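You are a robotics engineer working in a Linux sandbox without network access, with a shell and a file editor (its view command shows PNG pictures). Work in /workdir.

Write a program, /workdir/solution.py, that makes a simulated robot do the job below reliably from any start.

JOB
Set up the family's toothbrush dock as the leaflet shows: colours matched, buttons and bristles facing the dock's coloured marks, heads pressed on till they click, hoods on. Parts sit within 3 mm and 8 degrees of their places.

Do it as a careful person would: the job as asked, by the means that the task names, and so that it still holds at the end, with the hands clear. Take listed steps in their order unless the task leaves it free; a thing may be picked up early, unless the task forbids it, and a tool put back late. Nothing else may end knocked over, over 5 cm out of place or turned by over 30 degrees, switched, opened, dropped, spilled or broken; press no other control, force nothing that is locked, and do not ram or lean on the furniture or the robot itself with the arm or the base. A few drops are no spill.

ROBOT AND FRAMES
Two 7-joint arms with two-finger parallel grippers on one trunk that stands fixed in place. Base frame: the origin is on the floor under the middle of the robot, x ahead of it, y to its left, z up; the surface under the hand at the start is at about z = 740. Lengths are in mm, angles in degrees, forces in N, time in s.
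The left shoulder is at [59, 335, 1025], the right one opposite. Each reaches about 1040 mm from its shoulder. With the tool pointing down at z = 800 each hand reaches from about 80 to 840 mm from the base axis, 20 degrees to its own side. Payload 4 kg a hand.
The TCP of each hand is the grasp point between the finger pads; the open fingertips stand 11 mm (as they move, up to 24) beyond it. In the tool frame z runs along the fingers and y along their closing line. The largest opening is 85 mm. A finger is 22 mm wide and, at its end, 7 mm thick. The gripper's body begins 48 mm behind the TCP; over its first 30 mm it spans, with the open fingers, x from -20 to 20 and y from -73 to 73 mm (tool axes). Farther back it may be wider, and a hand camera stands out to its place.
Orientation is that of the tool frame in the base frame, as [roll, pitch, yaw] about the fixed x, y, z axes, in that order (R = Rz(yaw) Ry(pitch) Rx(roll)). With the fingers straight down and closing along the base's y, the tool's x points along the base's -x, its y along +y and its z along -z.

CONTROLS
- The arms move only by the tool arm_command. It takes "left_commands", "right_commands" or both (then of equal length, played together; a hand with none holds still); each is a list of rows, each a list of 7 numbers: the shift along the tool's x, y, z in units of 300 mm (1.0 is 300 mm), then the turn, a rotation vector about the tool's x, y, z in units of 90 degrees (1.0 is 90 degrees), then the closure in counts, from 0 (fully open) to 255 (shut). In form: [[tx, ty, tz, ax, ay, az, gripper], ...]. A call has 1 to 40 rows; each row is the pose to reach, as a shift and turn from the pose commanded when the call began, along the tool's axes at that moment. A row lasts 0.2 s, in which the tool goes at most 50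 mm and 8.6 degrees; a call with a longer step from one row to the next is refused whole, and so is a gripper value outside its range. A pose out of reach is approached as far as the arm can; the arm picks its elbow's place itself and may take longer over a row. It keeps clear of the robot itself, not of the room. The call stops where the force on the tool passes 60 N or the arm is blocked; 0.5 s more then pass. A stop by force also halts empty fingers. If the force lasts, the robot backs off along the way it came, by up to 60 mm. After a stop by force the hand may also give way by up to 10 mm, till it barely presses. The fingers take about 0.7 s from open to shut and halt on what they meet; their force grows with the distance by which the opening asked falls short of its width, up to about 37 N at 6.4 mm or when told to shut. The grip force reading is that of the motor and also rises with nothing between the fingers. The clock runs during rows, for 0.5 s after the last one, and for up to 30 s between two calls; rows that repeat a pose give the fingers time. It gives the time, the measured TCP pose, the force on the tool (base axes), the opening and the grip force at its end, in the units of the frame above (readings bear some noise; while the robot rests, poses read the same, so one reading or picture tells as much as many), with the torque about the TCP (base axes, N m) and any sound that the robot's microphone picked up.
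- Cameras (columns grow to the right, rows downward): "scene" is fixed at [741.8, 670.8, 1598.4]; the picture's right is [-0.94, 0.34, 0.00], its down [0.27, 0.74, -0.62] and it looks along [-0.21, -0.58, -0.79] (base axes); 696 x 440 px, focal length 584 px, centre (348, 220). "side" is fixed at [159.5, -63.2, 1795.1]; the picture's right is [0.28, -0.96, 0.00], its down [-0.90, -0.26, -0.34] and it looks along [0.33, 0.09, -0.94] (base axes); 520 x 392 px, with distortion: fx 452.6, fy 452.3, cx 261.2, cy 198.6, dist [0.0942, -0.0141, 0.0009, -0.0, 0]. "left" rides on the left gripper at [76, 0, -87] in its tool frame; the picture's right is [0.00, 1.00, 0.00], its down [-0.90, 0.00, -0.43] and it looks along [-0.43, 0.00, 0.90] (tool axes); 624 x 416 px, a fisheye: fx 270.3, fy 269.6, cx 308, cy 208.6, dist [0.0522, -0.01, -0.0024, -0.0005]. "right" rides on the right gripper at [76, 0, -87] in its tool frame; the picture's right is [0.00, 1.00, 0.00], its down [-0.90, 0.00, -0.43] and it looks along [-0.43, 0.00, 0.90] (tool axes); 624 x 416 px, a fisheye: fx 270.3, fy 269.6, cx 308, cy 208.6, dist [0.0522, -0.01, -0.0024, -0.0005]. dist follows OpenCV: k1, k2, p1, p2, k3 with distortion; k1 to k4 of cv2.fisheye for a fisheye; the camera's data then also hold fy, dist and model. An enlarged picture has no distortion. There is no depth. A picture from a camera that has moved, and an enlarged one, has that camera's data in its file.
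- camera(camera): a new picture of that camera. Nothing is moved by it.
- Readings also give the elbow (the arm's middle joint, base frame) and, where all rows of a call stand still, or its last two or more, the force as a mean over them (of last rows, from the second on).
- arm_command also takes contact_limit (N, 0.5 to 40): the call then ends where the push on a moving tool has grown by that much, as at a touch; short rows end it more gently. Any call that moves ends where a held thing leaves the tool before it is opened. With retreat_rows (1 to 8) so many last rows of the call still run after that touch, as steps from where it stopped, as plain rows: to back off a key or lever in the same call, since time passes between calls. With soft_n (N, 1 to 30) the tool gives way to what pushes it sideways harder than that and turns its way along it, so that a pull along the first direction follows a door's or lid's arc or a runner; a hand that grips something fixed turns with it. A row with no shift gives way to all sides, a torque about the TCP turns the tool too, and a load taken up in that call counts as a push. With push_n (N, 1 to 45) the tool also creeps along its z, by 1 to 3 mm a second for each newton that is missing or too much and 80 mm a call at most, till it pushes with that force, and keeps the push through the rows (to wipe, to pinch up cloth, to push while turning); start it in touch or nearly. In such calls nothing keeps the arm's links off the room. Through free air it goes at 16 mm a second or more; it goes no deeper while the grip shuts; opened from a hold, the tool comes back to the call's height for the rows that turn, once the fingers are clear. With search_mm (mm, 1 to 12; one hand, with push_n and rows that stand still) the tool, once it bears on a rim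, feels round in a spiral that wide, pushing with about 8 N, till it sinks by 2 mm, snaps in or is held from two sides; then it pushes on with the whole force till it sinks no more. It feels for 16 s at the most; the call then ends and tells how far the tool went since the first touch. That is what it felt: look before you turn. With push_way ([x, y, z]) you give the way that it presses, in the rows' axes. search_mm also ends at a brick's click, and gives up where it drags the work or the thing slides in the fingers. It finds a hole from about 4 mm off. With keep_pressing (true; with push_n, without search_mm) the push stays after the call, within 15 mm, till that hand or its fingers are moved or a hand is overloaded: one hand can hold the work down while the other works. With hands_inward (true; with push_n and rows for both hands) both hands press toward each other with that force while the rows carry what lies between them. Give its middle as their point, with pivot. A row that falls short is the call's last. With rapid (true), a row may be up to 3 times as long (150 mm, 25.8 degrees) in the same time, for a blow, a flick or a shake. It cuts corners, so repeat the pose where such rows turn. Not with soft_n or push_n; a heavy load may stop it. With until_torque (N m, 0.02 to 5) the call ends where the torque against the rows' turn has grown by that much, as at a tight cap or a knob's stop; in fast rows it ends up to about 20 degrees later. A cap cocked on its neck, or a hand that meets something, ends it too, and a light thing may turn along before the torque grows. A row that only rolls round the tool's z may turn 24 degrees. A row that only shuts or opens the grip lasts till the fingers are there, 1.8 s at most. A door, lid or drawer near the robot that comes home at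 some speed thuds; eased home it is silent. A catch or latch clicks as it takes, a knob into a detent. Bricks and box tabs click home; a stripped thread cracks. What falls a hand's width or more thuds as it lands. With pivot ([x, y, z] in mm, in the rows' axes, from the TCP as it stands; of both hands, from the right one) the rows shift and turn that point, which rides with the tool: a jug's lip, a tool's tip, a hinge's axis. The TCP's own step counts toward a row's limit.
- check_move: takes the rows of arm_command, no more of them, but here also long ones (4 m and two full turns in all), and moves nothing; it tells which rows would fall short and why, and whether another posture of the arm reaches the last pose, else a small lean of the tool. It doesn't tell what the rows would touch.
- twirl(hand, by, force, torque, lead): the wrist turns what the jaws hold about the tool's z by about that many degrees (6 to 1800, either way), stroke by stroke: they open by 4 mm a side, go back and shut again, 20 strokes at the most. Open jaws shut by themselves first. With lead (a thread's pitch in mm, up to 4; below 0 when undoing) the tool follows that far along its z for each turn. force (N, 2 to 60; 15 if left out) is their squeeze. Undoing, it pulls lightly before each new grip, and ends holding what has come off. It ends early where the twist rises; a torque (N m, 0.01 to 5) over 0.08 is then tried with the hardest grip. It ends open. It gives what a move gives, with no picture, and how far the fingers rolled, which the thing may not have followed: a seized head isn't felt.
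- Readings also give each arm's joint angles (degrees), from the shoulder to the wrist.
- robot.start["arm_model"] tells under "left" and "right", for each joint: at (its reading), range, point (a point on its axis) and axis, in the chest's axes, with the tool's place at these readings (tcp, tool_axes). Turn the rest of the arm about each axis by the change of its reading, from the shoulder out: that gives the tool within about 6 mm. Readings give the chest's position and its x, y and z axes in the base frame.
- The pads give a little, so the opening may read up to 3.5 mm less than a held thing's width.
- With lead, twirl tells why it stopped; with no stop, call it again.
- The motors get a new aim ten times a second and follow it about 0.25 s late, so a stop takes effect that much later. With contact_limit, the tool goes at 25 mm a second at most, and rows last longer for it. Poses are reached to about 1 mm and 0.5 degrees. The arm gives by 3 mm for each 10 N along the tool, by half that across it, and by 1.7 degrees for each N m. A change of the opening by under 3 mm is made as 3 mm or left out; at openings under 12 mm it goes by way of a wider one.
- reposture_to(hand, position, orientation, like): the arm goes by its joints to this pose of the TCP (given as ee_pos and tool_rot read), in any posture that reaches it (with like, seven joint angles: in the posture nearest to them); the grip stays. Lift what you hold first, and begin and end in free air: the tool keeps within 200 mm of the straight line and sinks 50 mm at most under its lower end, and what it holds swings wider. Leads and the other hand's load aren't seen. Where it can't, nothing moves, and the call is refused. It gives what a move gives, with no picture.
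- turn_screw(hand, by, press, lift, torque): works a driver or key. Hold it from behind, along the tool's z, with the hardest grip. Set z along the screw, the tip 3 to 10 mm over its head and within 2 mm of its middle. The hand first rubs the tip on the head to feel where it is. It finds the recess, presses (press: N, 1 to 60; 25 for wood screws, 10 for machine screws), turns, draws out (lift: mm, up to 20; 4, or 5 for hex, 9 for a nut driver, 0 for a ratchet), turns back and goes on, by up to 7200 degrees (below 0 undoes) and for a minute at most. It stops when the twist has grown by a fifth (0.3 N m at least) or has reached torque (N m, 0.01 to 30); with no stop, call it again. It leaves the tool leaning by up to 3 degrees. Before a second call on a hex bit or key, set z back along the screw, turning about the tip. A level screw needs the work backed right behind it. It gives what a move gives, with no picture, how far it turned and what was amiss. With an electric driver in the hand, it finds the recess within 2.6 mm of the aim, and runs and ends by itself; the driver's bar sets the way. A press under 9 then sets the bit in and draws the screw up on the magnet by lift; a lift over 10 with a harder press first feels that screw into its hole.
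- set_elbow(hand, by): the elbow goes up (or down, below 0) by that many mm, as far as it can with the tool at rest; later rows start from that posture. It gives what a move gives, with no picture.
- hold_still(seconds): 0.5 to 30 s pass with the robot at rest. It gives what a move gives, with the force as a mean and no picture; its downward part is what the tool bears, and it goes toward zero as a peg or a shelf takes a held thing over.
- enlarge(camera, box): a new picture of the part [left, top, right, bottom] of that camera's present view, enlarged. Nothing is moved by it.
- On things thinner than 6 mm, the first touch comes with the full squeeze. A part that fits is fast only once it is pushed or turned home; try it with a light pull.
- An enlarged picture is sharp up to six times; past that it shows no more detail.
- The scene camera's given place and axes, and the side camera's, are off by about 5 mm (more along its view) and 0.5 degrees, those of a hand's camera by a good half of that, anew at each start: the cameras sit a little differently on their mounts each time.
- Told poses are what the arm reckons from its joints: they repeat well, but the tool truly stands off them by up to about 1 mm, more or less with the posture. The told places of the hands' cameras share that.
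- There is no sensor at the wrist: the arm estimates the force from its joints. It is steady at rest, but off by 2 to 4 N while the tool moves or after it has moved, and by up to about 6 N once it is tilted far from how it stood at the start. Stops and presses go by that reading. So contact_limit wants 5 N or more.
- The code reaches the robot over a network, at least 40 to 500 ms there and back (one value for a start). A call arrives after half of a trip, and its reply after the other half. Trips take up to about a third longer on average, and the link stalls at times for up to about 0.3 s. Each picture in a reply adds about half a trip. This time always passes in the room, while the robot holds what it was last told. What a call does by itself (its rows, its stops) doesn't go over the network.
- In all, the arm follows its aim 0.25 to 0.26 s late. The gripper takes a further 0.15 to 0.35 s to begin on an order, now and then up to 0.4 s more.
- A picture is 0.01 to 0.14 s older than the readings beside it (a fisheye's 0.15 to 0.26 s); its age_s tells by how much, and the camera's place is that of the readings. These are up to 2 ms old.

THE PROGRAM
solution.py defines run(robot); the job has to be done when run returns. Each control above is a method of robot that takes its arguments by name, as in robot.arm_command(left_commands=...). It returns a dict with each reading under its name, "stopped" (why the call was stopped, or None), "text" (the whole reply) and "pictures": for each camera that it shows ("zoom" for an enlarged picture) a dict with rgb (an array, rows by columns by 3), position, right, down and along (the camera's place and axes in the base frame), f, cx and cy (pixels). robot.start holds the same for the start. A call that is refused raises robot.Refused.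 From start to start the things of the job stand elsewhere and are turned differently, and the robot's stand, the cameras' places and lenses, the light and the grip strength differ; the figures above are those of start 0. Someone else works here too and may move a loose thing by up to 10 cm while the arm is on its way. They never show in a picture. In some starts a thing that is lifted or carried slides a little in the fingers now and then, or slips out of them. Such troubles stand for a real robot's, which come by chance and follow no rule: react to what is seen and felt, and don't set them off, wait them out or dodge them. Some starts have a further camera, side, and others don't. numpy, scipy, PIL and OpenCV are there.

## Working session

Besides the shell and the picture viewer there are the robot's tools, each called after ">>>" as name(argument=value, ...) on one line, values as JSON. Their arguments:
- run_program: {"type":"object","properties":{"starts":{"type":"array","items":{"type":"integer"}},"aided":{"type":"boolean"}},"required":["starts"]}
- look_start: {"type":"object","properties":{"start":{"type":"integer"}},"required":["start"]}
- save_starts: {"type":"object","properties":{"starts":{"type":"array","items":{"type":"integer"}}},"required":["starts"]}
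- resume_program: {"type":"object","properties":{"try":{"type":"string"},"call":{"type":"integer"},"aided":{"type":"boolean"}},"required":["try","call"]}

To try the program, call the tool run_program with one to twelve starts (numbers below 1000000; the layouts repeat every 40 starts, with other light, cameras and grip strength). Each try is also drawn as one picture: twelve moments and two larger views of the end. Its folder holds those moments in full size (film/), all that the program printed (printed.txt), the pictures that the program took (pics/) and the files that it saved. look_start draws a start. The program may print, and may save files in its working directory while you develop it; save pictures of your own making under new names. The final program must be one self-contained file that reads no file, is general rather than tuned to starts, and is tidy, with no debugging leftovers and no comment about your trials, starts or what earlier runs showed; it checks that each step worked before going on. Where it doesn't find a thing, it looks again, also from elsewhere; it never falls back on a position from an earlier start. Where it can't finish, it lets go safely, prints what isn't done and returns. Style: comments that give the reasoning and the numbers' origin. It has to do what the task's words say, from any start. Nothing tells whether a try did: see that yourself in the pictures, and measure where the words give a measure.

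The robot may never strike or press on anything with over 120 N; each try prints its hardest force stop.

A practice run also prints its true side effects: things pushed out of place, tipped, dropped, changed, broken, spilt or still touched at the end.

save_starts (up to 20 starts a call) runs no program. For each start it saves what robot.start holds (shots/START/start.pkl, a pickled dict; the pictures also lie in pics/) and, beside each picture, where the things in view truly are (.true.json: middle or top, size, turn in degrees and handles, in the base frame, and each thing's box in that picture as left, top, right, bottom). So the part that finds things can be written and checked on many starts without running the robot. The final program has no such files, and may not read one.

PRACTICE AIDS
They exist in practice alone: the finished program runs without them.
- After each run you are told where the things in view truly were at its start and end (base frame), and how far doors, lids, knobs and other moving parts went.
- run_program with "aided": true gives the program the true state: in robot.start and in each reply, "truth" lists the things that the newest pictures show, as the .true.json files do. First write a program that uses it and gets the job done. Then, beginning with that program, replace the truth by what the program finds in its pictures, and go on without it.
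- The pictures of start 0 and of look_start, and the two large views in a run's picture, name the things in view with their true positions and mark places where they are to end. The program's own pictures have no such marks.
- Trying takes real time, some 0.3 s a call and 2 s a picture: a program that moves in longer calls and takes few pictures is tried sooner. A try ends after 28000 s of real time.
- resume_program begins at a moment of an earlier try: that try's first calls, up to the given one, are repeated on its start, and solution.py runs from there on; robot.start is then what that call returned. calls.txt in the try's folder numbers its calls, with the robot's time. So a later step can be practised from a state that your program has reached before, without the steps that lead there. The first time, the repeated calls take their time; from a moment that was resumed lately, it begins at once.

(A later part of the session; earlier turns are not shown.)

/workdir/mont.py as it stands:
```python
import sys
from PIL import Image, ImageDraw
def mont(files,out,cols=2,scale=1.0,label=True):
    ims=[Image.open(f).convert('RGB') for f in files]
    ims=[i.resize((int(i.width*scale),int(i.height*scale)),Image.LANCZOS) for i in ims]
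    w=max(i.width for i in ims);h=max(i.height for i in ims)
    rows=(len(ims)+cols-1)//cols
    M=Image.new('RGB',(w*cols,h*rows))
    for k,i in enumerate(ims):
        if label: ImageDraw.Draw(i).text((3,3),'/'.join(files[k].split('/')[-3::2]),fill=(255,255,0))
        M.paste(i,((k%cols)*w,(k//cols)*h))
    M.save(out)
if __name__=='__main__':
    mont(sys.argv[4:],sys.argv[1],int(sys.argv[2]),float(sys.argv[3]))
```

```bash
cd /workdir; ls runs; grep -v '^   err\|^   zoom' runs/*_start0/printed.txt | grep '^runs/01' | cut -c1-900
```

```text
002_start0
003_start6
004_start0
005_start0
006_start0
007_start0
008_start0
009_start0
010_start0
010_start10
010_start13
010_start17
010_start2
010_start5
010_start6
010_start7
runs/010_start0/printed.txt:{'stopped': None, 'text': 'left hand would fall short: row 2, 3, 4 (row 2: joint 4 at its end (1 is at the shoulder); short by 169.0 mm and 0.0 degrees; another posture of the arm reaches the last pose)', 'left hand would fall short': 'row 2, 3, 4 (row 2: joint 4 at its end (1 is at the shoulder); short by 169.0 mm and 0.0 degrees; another posture of the arm reaches the last pose)', 'truth': [{'name': 'toothbrush dock', 'centre': [569.0, 56.0, 757.0], 'size': [330.0, 80.0, 34.0], 'yaw': -90.0, 'tilt': 0, 'foot_top_z': [740.0, 774.0]}, {'name': 'rinsing beaker', 'centre': [606.0, -204.0, 780.0], 'size': [56.0, 55.0, 80.0], 'yaw': -8.0, 'tilt': 0, 'foot_top_z': [740.0, 820.0]}, {'name': 'teal toothbrush handle', 'centre': [608.0, 408.0, 825.0], 'size': [27.0, 27.0, 169.0], 'yaw': -39.0, 'tilt': 0, 'foot_top_z': [740.0, 909.0]}, {'name': 'teal collar ring', 'cent
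runs/010_start0/printed.txt:{'stopped': None, 'text': 'every row is in reach', 'every row is in reach': '', 'truth': [{'name': 'toothbrush dock', 'centre': [569.0, 56.0, 757.0], 'size': [330.0, 80.0, 34.0], 'yaw': -90.0, 'tilt': 0, 'foot_top_z': [740.0, 774.0]}, {'name': 'rinsing beaker', 'centre': [606.0, -204.0, 780.0], 'size': [56.0, 55.0, 80.0], 'yaw': -8.0, 'tilt': 0, 'foot_top_z': [740.0, 820.0]}, {'name': 'teal toothbrush handle', 'centre': [608.0, 408.0, 825.0], 'size': [27.0, 27.0, 169.0], 'yaw': -39.0, 'tilt': 0, 'foot_top_z': [740.0, 909.0]}, {'name': 'teal collar ring', 'centre': [430.0, 80.0, 744.0], 'size': [17.0, 17.0, 8.0], 'yaw': 89.0, 'tilt': 0, 'foot_top_z': [740.0, 748.0]}, {'name': 'bristle hood', 'centre': [697.0, 112.0, 754.0], 'size': [18.0, 20.0, 28.0], 'yaw': 159.0, 'tilt': 0, 'foot_top_z': [740.0, 768.0]}, {'name': 'pink toothbrush handle', 'centre': [473.0, 45
runs/010_start0/printed.txt:{'stopped': None, 'text': 'left hand would fall short: row 2 (row 2: joint 4 at its end (1 is at the shoulder); short by 311.0 mm and 0.0 degrees; no clear posture reaches the last pose from here)', 'left hand would fall short': 'row 2 (row 2: joint 4 at its end (1 is at the shoulder); short by 311.0 mm and 0.0 degrees; no clear posture reaches the last pose from here)', 'truth': [{'name': 'toothbrush dock', 'centre': [569.0, 56.0, 757.0], 'size': [330.0, 80.0, 34.0], 'yaw': -90.0, 'tilt': 0, 'foot_top_z': [740.0, 774.0]}, {'name': 'rinsing beaker', 'centre': [606.0, -204.0, 780.0], 'size': [56.0, 55.0, 80.0], 'yaw': -8.0, 'tilt': 0, 'foot_top_z': [740.0, 820.0]}, {'name': 'teal toothbrush handle', 'centre': [608.0, 408.0, 825.0], 'size': [27.0, 27.0, 169.0], 'yaw': -39.0, 'tilt': 0, 'foot_top_z': [740.0, 909.0]}, {'name': 'teal collar ring', 'centre': [430.0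,
runs/010_start0/printed.txt:MODE (10, 1, 2) [[1.0, 0.6, 0.4], [0.7, 0.6, 0.6], [1.1, 0.6, 0.4], [0.9, 1.2, 0.6], [1.0, 1.3, 0.4]]
runs/010_start0/printed.txt:MODE (10, 5, 2) [[1.0, 0.8, 0.2], [1.4, 0.8, 0.5], [1.3, 0.6, 0.5], [1.3, 0.6, 0.3], [1.3, 0.5, 0.3]]
runs/010_start0/printed.txt:MODE (10, 5, 6) [[1.1, 0.5, 0.7], [1.2, 0.7, 0.5], [1.4, 0.7, 0.6], [1.6, 0.3, 0.5], [1.8, 0.4, 0.9]]
runs/010_start0/printed.txt:MODE (3, 1, 2) [[1.7, 0.4, -0.2], [1.5, 0.8, 0.3], [1.4, 0.5, -0.2], [0.8, 0.8, 0.4], [0.9, 0.9, -0.1]]
runs/010_start0/printed.txt:MODE (30, 15, 2) [[1.1, 0.7, 0.6], [1.0, 0.8, 0.2], [0.9, 0.5, 0.0], [1.2, 0.6, 0.2], [1.0, 0.3, 0.7]]
runs/010_start0/printed.txt:MODE down [[600.8, 100.5, 998.4], [600.7, 100.7, 996.0], [601.1, 100.6, 994.0], [600.9, 100.4, 992.1], [601.1, 100.9, 990.1], [601.1, 100.6, 988.4], [601.0, 100.7, 985.9], [601.1, 100.8, 984.2], [601.0, 100.9, 983.2], [600.7, 100.1, 980.8], [600.9, 100.1, 978.2], [600.8, 100.1, 976.1], [600.7, 100.2, 974.5], [600.8, 100.1, 972.3], [600.9, 100.3, 970.2], [600.8, 100.3, 968.2]]
```

```bash
cd /workdir && ls && cat build.py && cat dev/src/00_head.py && ls dev dev/src runs shots/0 shots/0/pics
```

```text
build.py
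dev
mont.py
pics
runs
shots
solution.py
start0
import sys,glob
src=''.join(open(f).read() for f in sorted(glob.glob('/workdir/dev/src/*.py')))
extra=''.join('\n\n'+open(f).read() for f in sys.argv[1:])
open('/workdir/solution.py','w').write(src.rstrip('\n')+'\n'+extra)
open('/workdir/dev/lib.py','w').write(src)
"""Sets up the toothbrush dock in the leaflet's order: beaker, handles, collar rings, heads, hoods.

All lengths are mm and all angles degrees. Poses are 4 x 4 matrices in the base frame.
"""
import itertools

import cv2
import numpy as np
from scipy import ndimage
from scipy.spatial import ConvexHull
from scipy.spatial.transform import Rotation

# ---------------------------------------------------------------------------------------------
# Poses
# ---------------------------------------------------------------------------------------------

UP = np.array([0.0, 0.0, 1.0])


def pose(position=(0, 0, 0), axes=np.eye(3)):
    T = np.eye(4)
    T[:3, :3], T[:3, 3] = axes, position
    return T


def spin(vector):
    return Rotation.from_rotvec(vector, degrees=True).as_matrix()


def spin_vector(axes):
    return Rotation.from_matrix(axes).as_rotvec(degrees=True)


def upright(position, yaw=0.0):
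    return pose(position, spin([0, 0, yaw]))


def shifted(T, by):
    return pose(T[:3, 3] + by, T[:3, :3])


def inverse(T):
    return pose(-T[:3, :3].T @ T[:3, 3], T[:3, :3].T)


def apply(T, points):
    return np.asarray(points, float) @ T[:3, :3].T + T[:3, 3]


def yaw_of(T):
    return np.degrees(np.arctan2(T[1, 0], T[0, 0]))


def lean_of(T):
    return np.degrees(np.arccos(np.clip(T[2, 2], -1, 1)))


def wrap(angle, period=360.0):
    return (angle + period / 2) % period - period / 2


def unit(vector):
    return vector / np.maximum(np.linalg.norm(vector, axis=-1, keepdims=True), 1e-9)


def gap(A, B):
    """Distance and angle between two poses."""
    return np.linalg.norm(A[:3, 3] - B[:3, 3]), np.linalg.norm(spin_vector(A[:3, :3].T @ B[:3, :3]))


def between(A, B, share):
    turn = spin(share * spin_vector(A[:3, :3].T @ B[:3, :3]))
    return pose(A[:3, 3] + share * (B[:3, 3] - A[:3, 3]), A[:3, :3] @ turn)


def tool_axes(azimuth, tilt):
    """Fingers closing level, the camera's side facing `azimuth`; `tilt` swings the tips that way."""
    return spin([0, 0, azimuth]) @ spin([0, -tilt, 0]) @ np.diag([1.0, -1.0, -1.0])


dev:
base0.py
kin0.py
rect.py
src
trial0.py

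dev/src:
00_head.py

runs:
002_start0
003_start6
004_start0
005_start0
006_start0
007_start0
008_start0
009_start0
010_start0
010_start10
010_start13
010_start17
010_start2
010_start5
010_start6
010_start7

shots/0:
pics
start.pkl

shots/0/pics:
000_left.json
000_left.png
000_left.true.json
000_right.json
000_right.png
000_right.true.json
000_scene.json
000_scene.png
000_scene.true.json
000_side.json
000_side.png
000_side.true.json
```

```bash
cd /workdir && cat dev/base0.py dev/kin0.py && cat solution.py | tail -120
```

```text
import numpy as np, time, pickle
from scipy.spatial.transform import Rotation as Rot
import cv2
def rotm(rpy): return Rot.from_euler('xyz',rpy,degrees=True).as_matrix()
def rpy(R): return Rot.from_matrix(R).as_euler('xyz',degrees=True).tolist()
def Rz(a): return Rot.from_euler('z',a,degrees=True).as_matrix()
def Ry(a): return Rot.from_euler('y',a,degrees=True).as_matrix()
def toolR(az,tilt):
    # camera side (tool x) points to azimuth az when tilt=0; tilt>0 points the fingers toward az (camera on top)
    return Rz(az)@Ry(-tilt)@np.diag([1.,-1,-1])
CAMP=np.array([76.,0,-87]); CAMA=np.array([-0.4295,0,0.903])
class Rb:
    def __init__(s,robot):
        s.r=robot; s.last=robot.start; s.g={'left':0,'right':0}
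    def pose(s,h): return np.array(s.last[h+'_ee_pos'],float),rotm(s.last[h+'_tool_rot'])
    def call(s,name,**k):
        t=time.time(); r=getattr(s.r,name)(**k)
        if 'left_ee_pos' in r: s.last=r
        pass
        return r
    def move(s,h,p,R=None,g=None,step=40,hold=0,**k):
        p0,R0=s.pose(h)
        if R is None: R=R0
        if g is not None: s.g[h]=g
        d=R0.T@(np.array(p,float)-p0); w=Rot.from_matrix(R0.T@R).as_rotvec(degrees=True)
        n=int(max(1,np.ceil(np.linalg.norm(d)/step),np.ceil(np.linalg.norm(w)/8)))
        rows=[list(d*i/n/300)+list(w*i/n/90)+[s.g[h]] for i in range(1,n+1)]
        rows+= [rows[-1]]*hold
        r=s.call('arm_command',**{h+'_commands':rows},**k)
        p1,R1=s.pose(h)
        print('   err',np.round(p1-p,2),np.round(Rot.from_matrix(R1@R.T).as_rotvec(degrees=True),2),r[h+'_joint angles'],'F',r[h+'_wrist_force'],'w',r[h+'_grip_width'],r[h+'_grip_force'])
        return r
    def jump(s,h,p,R,like=None):
        k={} if like is None else {'like':list(like)}
        r=s.call('reposture_to',hand=h,position=list(map(float,p)),orientation=rpy(R),**k)
        p1,R1=s.pose(h)
        print('   err',np.round(p1-p,2),np.round(Rot.from_matrix(R1@R.T).as_rotvec(degrees=True),2),r[h+'_joint angles'])
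        return r
    def viewpose(s,target,az,tilt,dist,off=(0,0)):
        R=toolR(az,tilt); return np.array(target,float)-R@(CAMP+dist*CAMA),R
    def zoom(s,h,target,half):
        p,R=s.pose(h); c=R.T@(np.array(target,float)-p)-CAMP
        x=c[1]; y=c@np.array([-0.903,0,-0.4295]); z=c@CAMA
        r=np.hypot(x,y)+1e-9; th=np.arctan2(r,z); td=th*(1+0.0522*th**2-0.01*th**4)
        u=308+270.3*td*x/r; v=208.6+269.6*td*y/r; hp=270*half/np.linalg.norm(c)
        box=[int(u-hp),int(v-hp),int(u+hp),int(v+hp)]
        r=s.call('enlarge',camera=h,box=box); q=r['pictures']['zoom']
        print('   zoom',box,q['position'])
        return r
def vz(a):
    a=np.asarray(a,float);c,s=np.cos(a),np.sin(a);o=np.zeros_like(a)
    return np.stack([c,-s,o,s,c,o,o,o,o+1],-1).reshape(a.shape+(3,3))
def vy(a):
    a=np.asarray(a,float);c,s=np.cos(a),np.sin(a);o=np.zeros_like(a)
    return np.stack([c,o,s,o,o+1,o,-s,o,c],-1).reshape(a.shape+(3,3))
LIM=np.array([[-175,175],[-126,126],[-175,175],[2,145],[-175,175],[-117,117],[-175,175]],float)
def ik(hand,p,R,sw):
    M=np.diag([1,1 if hand=='left' else -1,1.])
    p=M@p; R=M@R@M
    S=np.array([60,330,1024.8]);L1,L2,L3=421.,314.6,309.5
    W=p-L3*R[:,2]-S; d=np.linalg.norm(W); u=W/d
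    if d>L1+L2-1: return None
    a=(L1**2-L2**2+d*d)/(2*d); h=np.sqrt(L1**2-a*a)
    up=np.array([0,0,1.])-u*u[2]; up/=np.linalg.norm(up); sd=np.cross(up,u)
    sw=np.radians(sw)
    E=a*u+h*(np.cos(sw)[:,None]*up+np.sin(sw)[:,None]*sd)
    q1=-np.arctan2(E[:,1],E[:,0]); q2=np.arccos(E[:,2]/L1)
    R2=vz(-q1)@vy(q2); f=np.einsum('nji,nj->ni',R2,W-E)/L2
    q3=np.arctan2(f[:,1],f[:,0]); q4=np.arccos(f[:,2])
    R4=R2@vz(q3)@vy(q4); T=R4.transpose(0,2,1)@R@np.diag([1,1,1.])
    q5=np.arctan2(T[:,1,2],T[:,0,2]); q6=np.arccos(T[:,2,2])
    U=(vz(q5)@vy(q6)).transpose(0,2,1)@T
    q7=np.arctan2(-U[:,1,0],-U[:,0,0])
    return np.degrees(np.stack([q1,q2,q3,q4,q5,q6,q7],1))
def best(hand,p,R):
    sw=np.arange(-70,71,5.); q=ik(hand,np.array(p,float),R,sw)
    m=np.minimum(q-LIM[:,0],LIM[:,1]-q).min(1)
    c=np.minimum(m,30)-np.abs(sw-10)*0.2
    return q[np.argmax(c)]
def go(b,h,p,R):
    return b.jump(h,p,R,best(h,p,R).tolist())
def park(b,h):
    s=1 if h=='left' else -1
    return go(b,h,[330,s*560,1180],toolR(s*45,0))
def fk(hand,q):
    q=np.radians(q); S=np.array([60,330,1024.8])
    R2=vz(-q[0])@vy(q[1]); E=S+421*R2[:,2]; R4=R2@vz(q[2])@vy(q[3]); W=E+314.6*R4[:,2]
    R=R4@vz(q[4])@vy(q[5])@vz(q[6]+np.pi); M=np.diag([1,1 if hand=='left' else -1,1.])
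    return M@(W+309.5*R[:,2]),M@R@M
        s.r=robot; s.last=robot.start; s.g={'left':0,'right':0}
    def pose(s,h): return np.array(s.last[h+'_ee_pos'],float),rotm(s.last[h+'_tool_rot'])
    def call(s,name,**k):
        t=time.time(); r=getattr(s.r,name)(**k)
        if 'left_ee_pos' in r: s.last=r
        pass
        return r
    def move(s,h,p,R=None,g=None,step=40,hold=0,**k):
        p0,R0=s.pose(h)
        if R is None: R=R0
        if g is not None: s.g[h]=g
        d=R0.T@(np.array(p,float)-p0); w=Rot.from_matrix(R0.T@R).as_rotvec(degrees=True)
        n=int(max(1,np.ceil(np.linalg.norm(d)/step),np.ceil(np.linalg.norm(w)/8)))
        rows=[list(d*i/n/300)+list(w*i/n/90)+[s.g[h]] for i in range(1,n+1)]
        rows+= [rows[-1]]*hold
        r=s.call('arm_command',**{h+'_commands':rows},**k)
        p1,R1=s.pose(h)
        print('   err',np.round(p1-p,2),np.round(Rot.from_matrix(R1@R.T).as_rotvec(degrees=True),2),r[h+'_joint angles'],'F',r[h+'_wrist_force'],'w',r[h+'_grip_width'],r[h+'_grip_force'])
        return r
    def jump(s,h,p,R,like=None):
        k={} if like is None else {'like':list(like)}
        r=s.call('reposture_to',hand=h,position=list(map(float,p)),orientation=rpy(R),**k)
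        p1,R1=s.pose(h)
        print('   err',np.round(p1-p,2),np.round(Rot.from_matrix(R1@R.T).as_rotvec(degrees=True),2),r[h+'_joint angles'])
        return r
    def viewpose(s,target,az,tilt,dist,off=(0,0)):
        R=toolR(az,tilt); return np.array(target,float)-R@(CAMP+dist*CAMA),R
    def zoom(s,h,target,half):
        p,R=s.pose(h); c=R.T@(np.array(target,float)-p)-CAMP
        x=c[1]; y=c@np.array([-0.903,0,-0.4295]); z=c@CAMA
        r=np.hypot(x,y)+1e-9; th=np.arctan2(r,z); td=th*(1+0.0522*th**2-0.01*th**4)
        u=308+270.3*td*x/r; v=208.6+269.6*td*y/r; hp=270*half/np.linalg.norm(c)
        box=[int(u-hp),int(v-hp),int(u+hp),int(v+hp)]
        r=s.call('enlarge',camera=h,box=box); q=r['pictures']['zoom']
        print('   zoom',box,q['position'])
        return r
def vz(a):
    a=np.asarray(a,float);c,s=np.cos(a),np.sin(a);o=np.zeros_like(a)
    return np.stack([c,-s,o,s,c,o,o,o,o+1],-1).reshape(a.shape+(3,3))
def vy(a):
    a=np.asarray(a,float);c,s=np.cos(a),np.sin(a);o=np.zeros_like(a)
    return np.stack([c,o,s,o,o+1,o,-s,o,c],-1).reshape(a.shape+(3,3))
LIM=np.array([[-175,175],[-126,126],[-175,175],[2,145],[-175,175],[-117,117],[-175,175]],float)
def ik(hand,p,R,sw):
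    M=np.diag([1,1 if hand=='left' else -1,1.])
    p=M@p; R=M@R@M
    S=np.array([60,330,1024.8]);L1,L2,L3=421.,314.6,309.5
    W=p-L3*R[:,2]-S; d=np.linalg.norm(W); u=W/d
    if d>L1+L2-1: return None
    a=(L1**2-L2**2+d*d)/(2*d); h=np.sqrt(L1**2-a*a)
    up=np.array([0,0,1.])-u*u[2]; up/=np.linalg.norm(up); sd=np.cross(up,u)
    sw=np.radians(sw)
    E=a*u+h*(np.cos(sw)[:,None]*up+np.sin(sw)[:,None]*sd)
    q1=-np.arctan2(E[:,1],E[:,0]); q2=np.arccos(E[:,2]/L1)
    R2=vz(-q1)@vy(q2); f=np.einsum('nji,nj->ni',R2,W-E)/L2
    q3=np.arctan2(f[:,1],f[:,0]); q4=np.arccos(f[:,2])
    R4=R2@vz(q3)@vy(q4); T=R4.transpose(0,2,1)@R@np.diag([1,1,1.])
    q5=np.arctan2(T[:,1,2],T[:,0,2]); q6=np.arccos(T[:,2,2])
    U=(vz(q5)@vy(q6)).transpose(0,2,1)@T
    q7=np.arctan2(-U[:,1,0],-U[:,0,0])
    return np.degrees(np.stack([q1,q2,q3,q4,q5,q6,q7],1))
def best(hand,p,R):
    sw=np.arange(-70,71,5.); q=ik(hand,np.array(p,float),R,sw)
    m=np.minimum(q-LIM[:,0],LIM[:,1]-q).min(1)
    c=np.minimum(m,30)-np.abs(sw-10)*0.2
    return q[np.argmax(c)]
def go(b,h,p,R):
    return b.jump(h,p,R,best(h,p,R).tolist())
def park(b,h):
    s=1 if h=='left' else -1
    return go(b,h,[330,s*560,1180],toolR(s*45,0))
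def fk(hand,q):
    q=np.radians(q); S=np.array([60,330,1024.8])
    R2=vz(-q[0])@vy(q[1]); E=S+421*R2[:,2]; R4=R2@vz(q[2])@vy(q[3]); W=E+314.6*R4[:,2]
    R=R4@vz(q[4])@vy(q[5])@vz(q[6]+np.pi); M=np.diag([1,1 if hand=='left' else -1,1.])
    return M@(W+309.5*R[:,2]),M@R@M
LOG=[]
def snap(b,h,box=None):
    r=b.call('camera',camera=h) if box is None else b.call('enlarge',camera=h,box=box)
    p=r['pictures'][h if box is None else 'zoom']
    LOG.append(dict(pic=p,hand=h,last={k:v for k,v in b.last.items() if k.startswith(h)},truth=r.get('truth'),keys=list(r)))
def run(robot):
    b=Rb(robot)
    T={t['name']:t for t in robot.start['truth']}
    D=np.array(T['toothbrush dock']['centre'])+[0,0,17]
    for h,s in (('right',-1),('left',1)):
        b.move(h,b.pose(h)[0]*[1,1,0]+[0,0,1090])
    for h,s in (('right',-1),('left',1)):
        go(b,h,[300,s*430,1120],toolR(0,0))
    for h,s in (('right',-1),('left',1)):
        for x,y,t in ((420,380,15),(420,110,15),(680,110,25),(680,380,25)):
            b.move(h,[x,s*y,1090],toolR(0,t),hold=2); snap(b,h)
        for az,t in ((0,25),(70,10),(-70,10),(s*-130,0),(0,45)):
            p,R=b.viewpose(D,az,t,380)
            p[2]=max(p[2],1080); S=np.array([60,s*330,0]); w=p-309.5*R[:,2]-S; w[2]=0; d=np.linalg.norm(w)
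            if d>600: p-=w/d*(d-600)
            b.move(h,b.pose(h)[0]*.5+p*.5,toolR(0,10)); b.move(h,p,R,hold=2)
            pp,R=b.pose(h); c=R.T@(D-pp)-CAMP
            x=c[1]; y=c@np.array([-0.903,0,-0.4295]); z=c@CAMA
            r=np.hypot(x,y)+1e-9; th=np.arctan2(r,z); u=308+270.3*th*x/r; v=208.6+269.6*th*y/r; hp=270*170/np.linalg.norm(c)
            try: snap(b,h,[int(max(0,u-hp)),int(max(0,v-hp)),int(min(623,u+hp)),int(min(415,v+hp))])
            except Exception as e: print(e)
        b.move(h,[450,s*250,1100],toolR(0,0)); b.move(h,[300,s*430,1120],toolR(0,0))
    pickle.dump(LOG,open('log.pkl','wb'))
    if abs(D[0]-569)<1:
        h='left'; b.move(h,[600,100,1000],toolR(0,0))
        r=robot.check_move(left_commands=[[0,0,.3,0,0,0,0],[1,0,.3,0,0,0,0],[2,0,.3,0,0,0,0],[0,0,0,0,0,1.9,0]]); print(r)
        r=robot.check_move(left_commands=[[0,0,.3,0,0,0,0]]); print(r)
        r=robot.check_move(left_commands=[[0,0,.3,0,0,0,0],[-1,2,-.3,0,0,0,0]]); print(r)
        for mode in ((10,1,2),(10,5,2),(10,5,6),(3,1,2),(30,15,2)):
            L,n,hold=mode; o=[]
            for i in range(5):
                robot.arm_command(left_commands=[[0,0,-L/300,0,0,0,0]]*2)
                r=robot.arm_command(left_commands=[[0,0,L/300*min(1,(k+1)/n),0,0,0,0] for k in range(n+hold)])
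                o.append(np.round(np.array(r['left_ee_pos'])-[600,100,1000],1).tolist())
            print('MODE',mode,o)
        o=[]
        for i in range(16):
            r=robot.arm_command(left_commands=[[0,0,2/300,0,0,0,0]]); o.append(r['left_ee_pos'])
        print('MODE down',o)
```

View /workdir/start0/pics/000_scene.png

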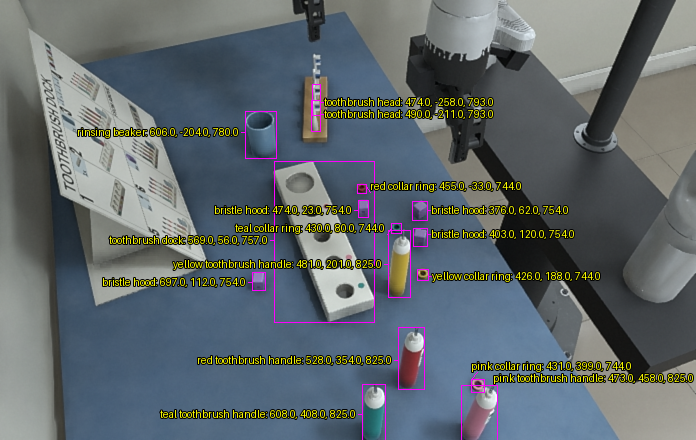

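```bash
cd /workdir && ls runs/010_start0 runs/010_start0/pics | head -50; python3 - <<'E'
import pickle,json,numpy as np
L=pickle.load(open('runs/010_start0/log.pkl','rb'))
for e in L:
    p=e['pic']; print(e['hand'],p['rgb'].shape,{k:(np.round(v,3).tolist() if k!='model' else v) for k,v in p.items() if k not in('rgb','right','down')}, e['last'][e['hand']+'_ee_pos'])
print(json.dumps(L[0]['truth'])[:1500])
s=pickle.load(open('shots/0/start.pkl','rb')); print(s.keys())
E
python3 mont.py /tmp/m.png 4 0.62 $(ls runs/010_start0/pics/*_right.png runs/010_start0/pics/*_left.png | grep -v 000_)
```

```text
runs/010_start0:
calls.txt
film
film.png
log.pkl
pics
printed.txt
solution.py

runs/010_start0/pics:
000_left.json
000_left.png
000_right.json
000_right.png
000_scene.json
000_scene.png
000_side.json
000_side.png
008_right.json
008_right.png
011_right.json
011_right.png
013_right.json
013_right.png
016_right.json
016_right.png
020_zoom.json
020_zoom.png
024_zoom.json
024_zoom.png
028_zoom.json
028_zoom.png
032_zoom.json
032_zoom.png
036_zoom.json
036_zoom.png
041_left.json
041_left.png
044_left.json
044_left.png
046_left.json
046_left.png
049_left.json
049_left.png
052_zoom.json
052_zoom.png
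056_zoom.json
056_zoom.png
060_zoom.json
060_zoom.png
right (416, 624, 3) {'position': [469.9, -379.0, 1192.6], 'along': [-0.189, -0.005, -0.982], 'f': 270.3, 'cx': 308.0, 'cy': 208.6, 'fy': 269.6, 'dist': [0.052, -0.01, -0.002, -0.0], 'model': 'fisheye', 'age_s': 0.198} [419.0, -379.8, 1089.3]
right (416, 624, 3) {'position': [471.4, -110.2, 1194.8], 'along': [-0.184, 0.003, -0.983], 'f': 270.3, 'cx': 308.0, 'cy': 208.6, 'fy': 269.6, 'dist': [0.052, -0.01, -0.002, -0.0], 'model': 'fisheye', 'age_s': 0.205} [421.2, -110.0, 1091.0]
right (416, 624, 3) {'position': [710.0, -110.3, 1202.8], 'along': [-0.005, 0.002, -1.0], 'f': 270.3, 'cx': 308.0, 'cy': 208.6, 'fy': 269.6, 'dist': [0.052, -0.01, -0.002, -0.0], 'model': 'fisheye', 'age_s': 0.178} [679.6, -110.4, 1091.4]
right (416, 624, 3) {'position': [712.4, -379.5, 1201.1], 'along': [-0.008, -0.0, -1.0], 'f': 270.3, 'cx': 308.0, 'cy': 208.6, 'fy': 269.6, 'dist': [0.052, -0.01, -0.002, -0.0], 'model': 'fisheye', 'age_s': 0.175} [681.0, -380.0, 1090.0]
right (624, 624, 3) {'position': [570.1, 56.3, 1191.1], 'along': [-0.012, 0.004, -1.0], 'f': 690.6, 'cx': 308.8, 'cy': 316.8, 'age_s': 0.181} [538.6, 56.5, 1080.1]
right (624, 624, 3) {'position': [579.4, 135.3, 1178.6], 'along': [-0.091, -0.255, -0.963], 'f': 664.1, 'cx': 282.2, 'cy': 380.0, 'age_s': 0.19} [560.3, 78.3, 1079.4]
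right (624, 624, 3) {'position': [569.7, -66.2, 1179.0], 'along': [-0.095, 0.251, -0.963], 'f': 682.6, 'cx': 393.7, 'cy': 309.0, 'age_s': 0.184} [550.2, -9.8, 1080.1]
right (624, 624, 3) {'position': [433.7, 153.1, 1167.1], 'along': [0.278, -0.332, -0.902], 'f': 689.2, 'cx': 234.1, 'cy': 366.8, 'age_s': 0.208} [484.0, 94.2, 1080.2]
right (624, 624, 3) {'position': [442.2, 55.7, 1195.4], 'along': [0.326, -0.003, -0.945], 'f': 729.4, 'cx': 316.7, 'cy': 276.3, 'age_s': 0.182} [450.0, 55.2, 1079.7]
left (416, 624, 3) {'position': [471.0, 379.9, 1194.0], 'along': [-0.182, 0.002, -0.983], 'f': 270.3, 'cx': 308.0, 'cy': 208.6, 'fy': 269.6, 'dist': [0.052, -0.01, -0.002, -0.0], 'model': 'fisheye', 'age_s': 0.235} [419.9, 380.2, 1090.3]
left (416, 624, 3) {'position': [471.6, 110.3, 1193.7], 'along': [-0.185, -0.004, -0.983], 'f': 270.3, 'cx': 308.0, 'cy': 208.6, 'fy': 269.6, 'dist': [0.052, -0.01, -0.002, -0.0], 'model': 'fisheye', 'age_s': 0.252} [420.6, 110.1, 1090.2]
left (416, 624, 3) {'position': [712.3, 110.2, 1200.4], 'along': [-0.012, -0.001, -1.0], 'f': 270.3, 'cx': 308.0, 'cy': 208.6, 'fy': 269.6, 'dist': [0.052, -0.01, -0.002, -0.0], 'model': 'fisheye', 'age_s': 0.235} [680.2, 110.2, 1090.1]
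left (416, 624, 3) {'position': [712.2, 379.0, 1200.6], 'along': [-0.01, -0.0, -1.0], 'f': 270.3, 'cx': 308.0, 'cy': 208.6, 'fy': 269.6, 'dist': [0.052, -0.01, -0.002, -0.0], 'model': 'fisheye', 'age_s': 0.252} [680.0, 379.5, 1089.7]
left (624, 624, 3) {'position': [571.4, 55.6, 1192.0], 'along': [-0.009, -0.004, -1.0], 'f': 691.0, 'cx': 316.5, 'cy': 313.7, 'age_s': 0.249} [539.1, 55.4, 1081.0]
left (624, 624, 3) {'position': [604.4, 151.6, 1178.4], 'along': [-0.092, -0.248, -0.964], 'f': 689.2, 'cx': 314.9, 'cy': 329.4, 'age_s': 0.252} [584.0, 95.6, 1079.4]
left (624, 624, 3) {'position': [602.9, -38.5, 1178.6], 'along': [-0.091, 0.249, -0.964], 'f': 687.4, 'cx': 311.8, 'cy': 335.6, 'age_s': 0.232} [582.7, 17.8, 1079.7]
left (624, 624, 3) {'position': [463.1, -69.8, 1166.7], 'along': [0.277, 0.329, -0.903], 'f': 702.5, 'cx': 313.4, 'cy': 356.5, 'age_s': 0.232} [512.3, -11.3, 1080.2]
left (624, 624, 3) {'position': [441.9, 55.7, 1195.8], 'along': [0.332, -0.001, -0.943], 'f': 732.6, 'cx': 315.1, 'cy': 271.4, 'age_s': 0.244} [449.2, 56.1, 1080.7]
[{"name": "toothbrush dock", "centre": [569.0, 56.0, 757.0], "size": [330.0, 80.0, 34.0], "yaw": -90.0, "tilt": 0, "foot_top_z": [740.0, 774.0]}, {"name": "rinsing beaker", "centre": [606.0, -204.0, 780.0], "size": [56.0, 55.0, 80.0], "yaw": -8.0, "tilt": 0, "foot_top_z": [740.0, 820.0]}, {"name": "teal toothbrush handle", "centre": [608.0, 408.0, 825.0], "size": [27.0, 27.0, 169.0], "yaw": -39.0, "tilt": 0, "foot_top_z": [740.0, 909.0]}, {"name": "teal collar ring", "centre": [430.0, 80.0, 744.0], "size": [17.0, 17.0, 8.0], "yaw": 89.0, "tilt": 0, "foot_top_z": [740.0, 748.0]}, {"name": "bristle hood", "centre": [697.0, 112.0, 754.0], "size": [18.0, 20.0, 28.0], "yaw": 159.0, "tilt": 0, "foot_top_z": [740.0, 768.0]}, {"name": "pink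 toothbrush handle", "centre": [473.0, 458.0, 825.0], "size": [27.0, 27.0, 169.0], "yaw": -162.0, "tilt": 0, "foot_top_z": [740.0, 909.0]}, {"name": "pink collar ring", "centre": [431.0, 399.0, 744.0], "size": [17.0, 17.0, 8.0], "yaw": 122.0, "tilt": 0, "foot_top_z": [740.0, 748.0]}, {"name": "bristle hood", "centre": [376.0, 62.0, 754.0], "size": [18.0, 20.0, 28.0], "yaw": -71.0, "tilt": 0, "foot_top_z": [740.0, 768.0]}, {"name": "yellow toothbrush handle", "centre": [481.0, 201.0, 825.0], "size": [27.0, 27.0, 169.0], "yaw": -47.0, "tilt": 0, "foot_top_z": [740.0, 909.0]}, {"name": "yellow collar ring", "centre": [426.0, 188.0, 744.0], "size": [17.0, 17.0, 8.0], "yaw": 1.0, "tilt": 0, "foot_top_z": [740.0, 748.0]}, {"name": "bristle hood", "centre
dict_keys(['stopped', 'text', 't', 'left_ee_pos', 'left_tool_rot', 'left_wrist_force', 'left_moment', 'left_grip_width', 'left_grip_force', 'left_joint angles', 'left_elbow', 'right_ee_pos', 'right_tool_rot', 'right_wrist_force', 'right_moment', 'right_grip_width', 'right_grip_force', 'right_joint angles', 'right_elbow', 'chest position', 'chest axes', 'pictures', 'arm_model'])
```

View /tmp/m.png

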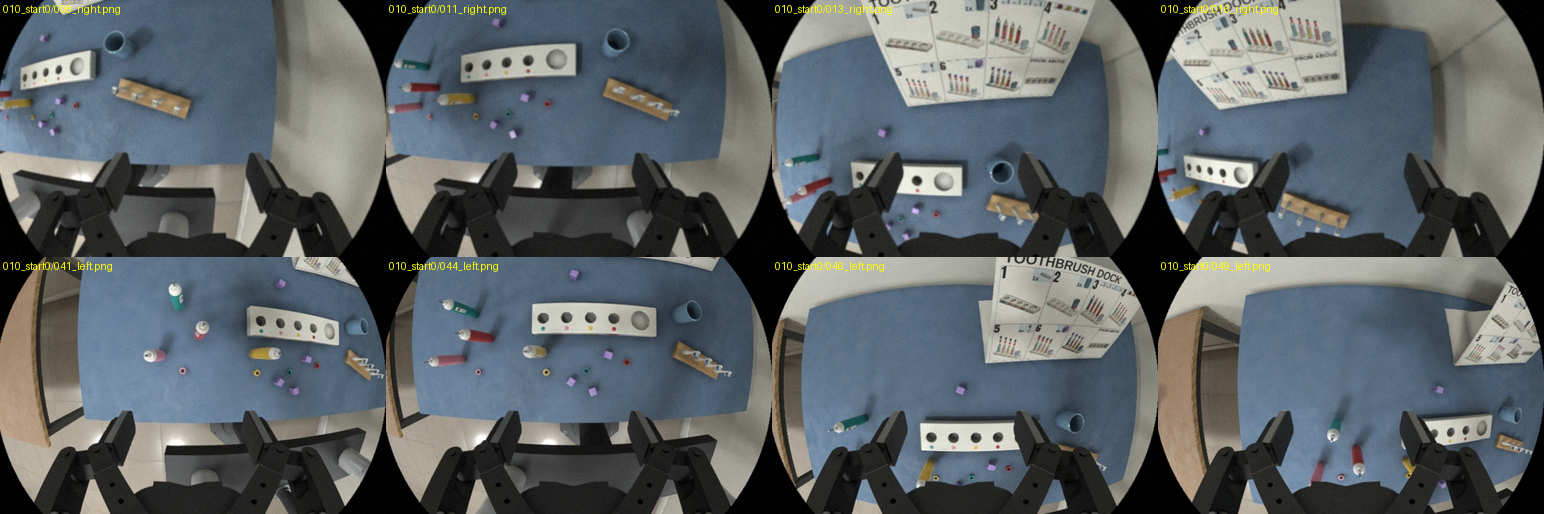

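```bash
cd /workdir && python3 - <<'E'
import pickle,numpy as np,cv2
ims=[]
for s in (2,5,6,7,10,13,17):
    L=pickle.load(open(f'runs/010_start{s}/log.pkl','rb'))
    ims.append(np.hstack([L[i]['pic']['rgb'][:330,60:564] for i in (1,2,10,11)]))
cv2.imwrite('/tmp/a.png',np.vstack(ims[:4])[...,::-1]);cv2.imwrite('/tmp/b.png',np.vstack(ims[4:])[...,::-1])
E
```

```text
(no output)
```

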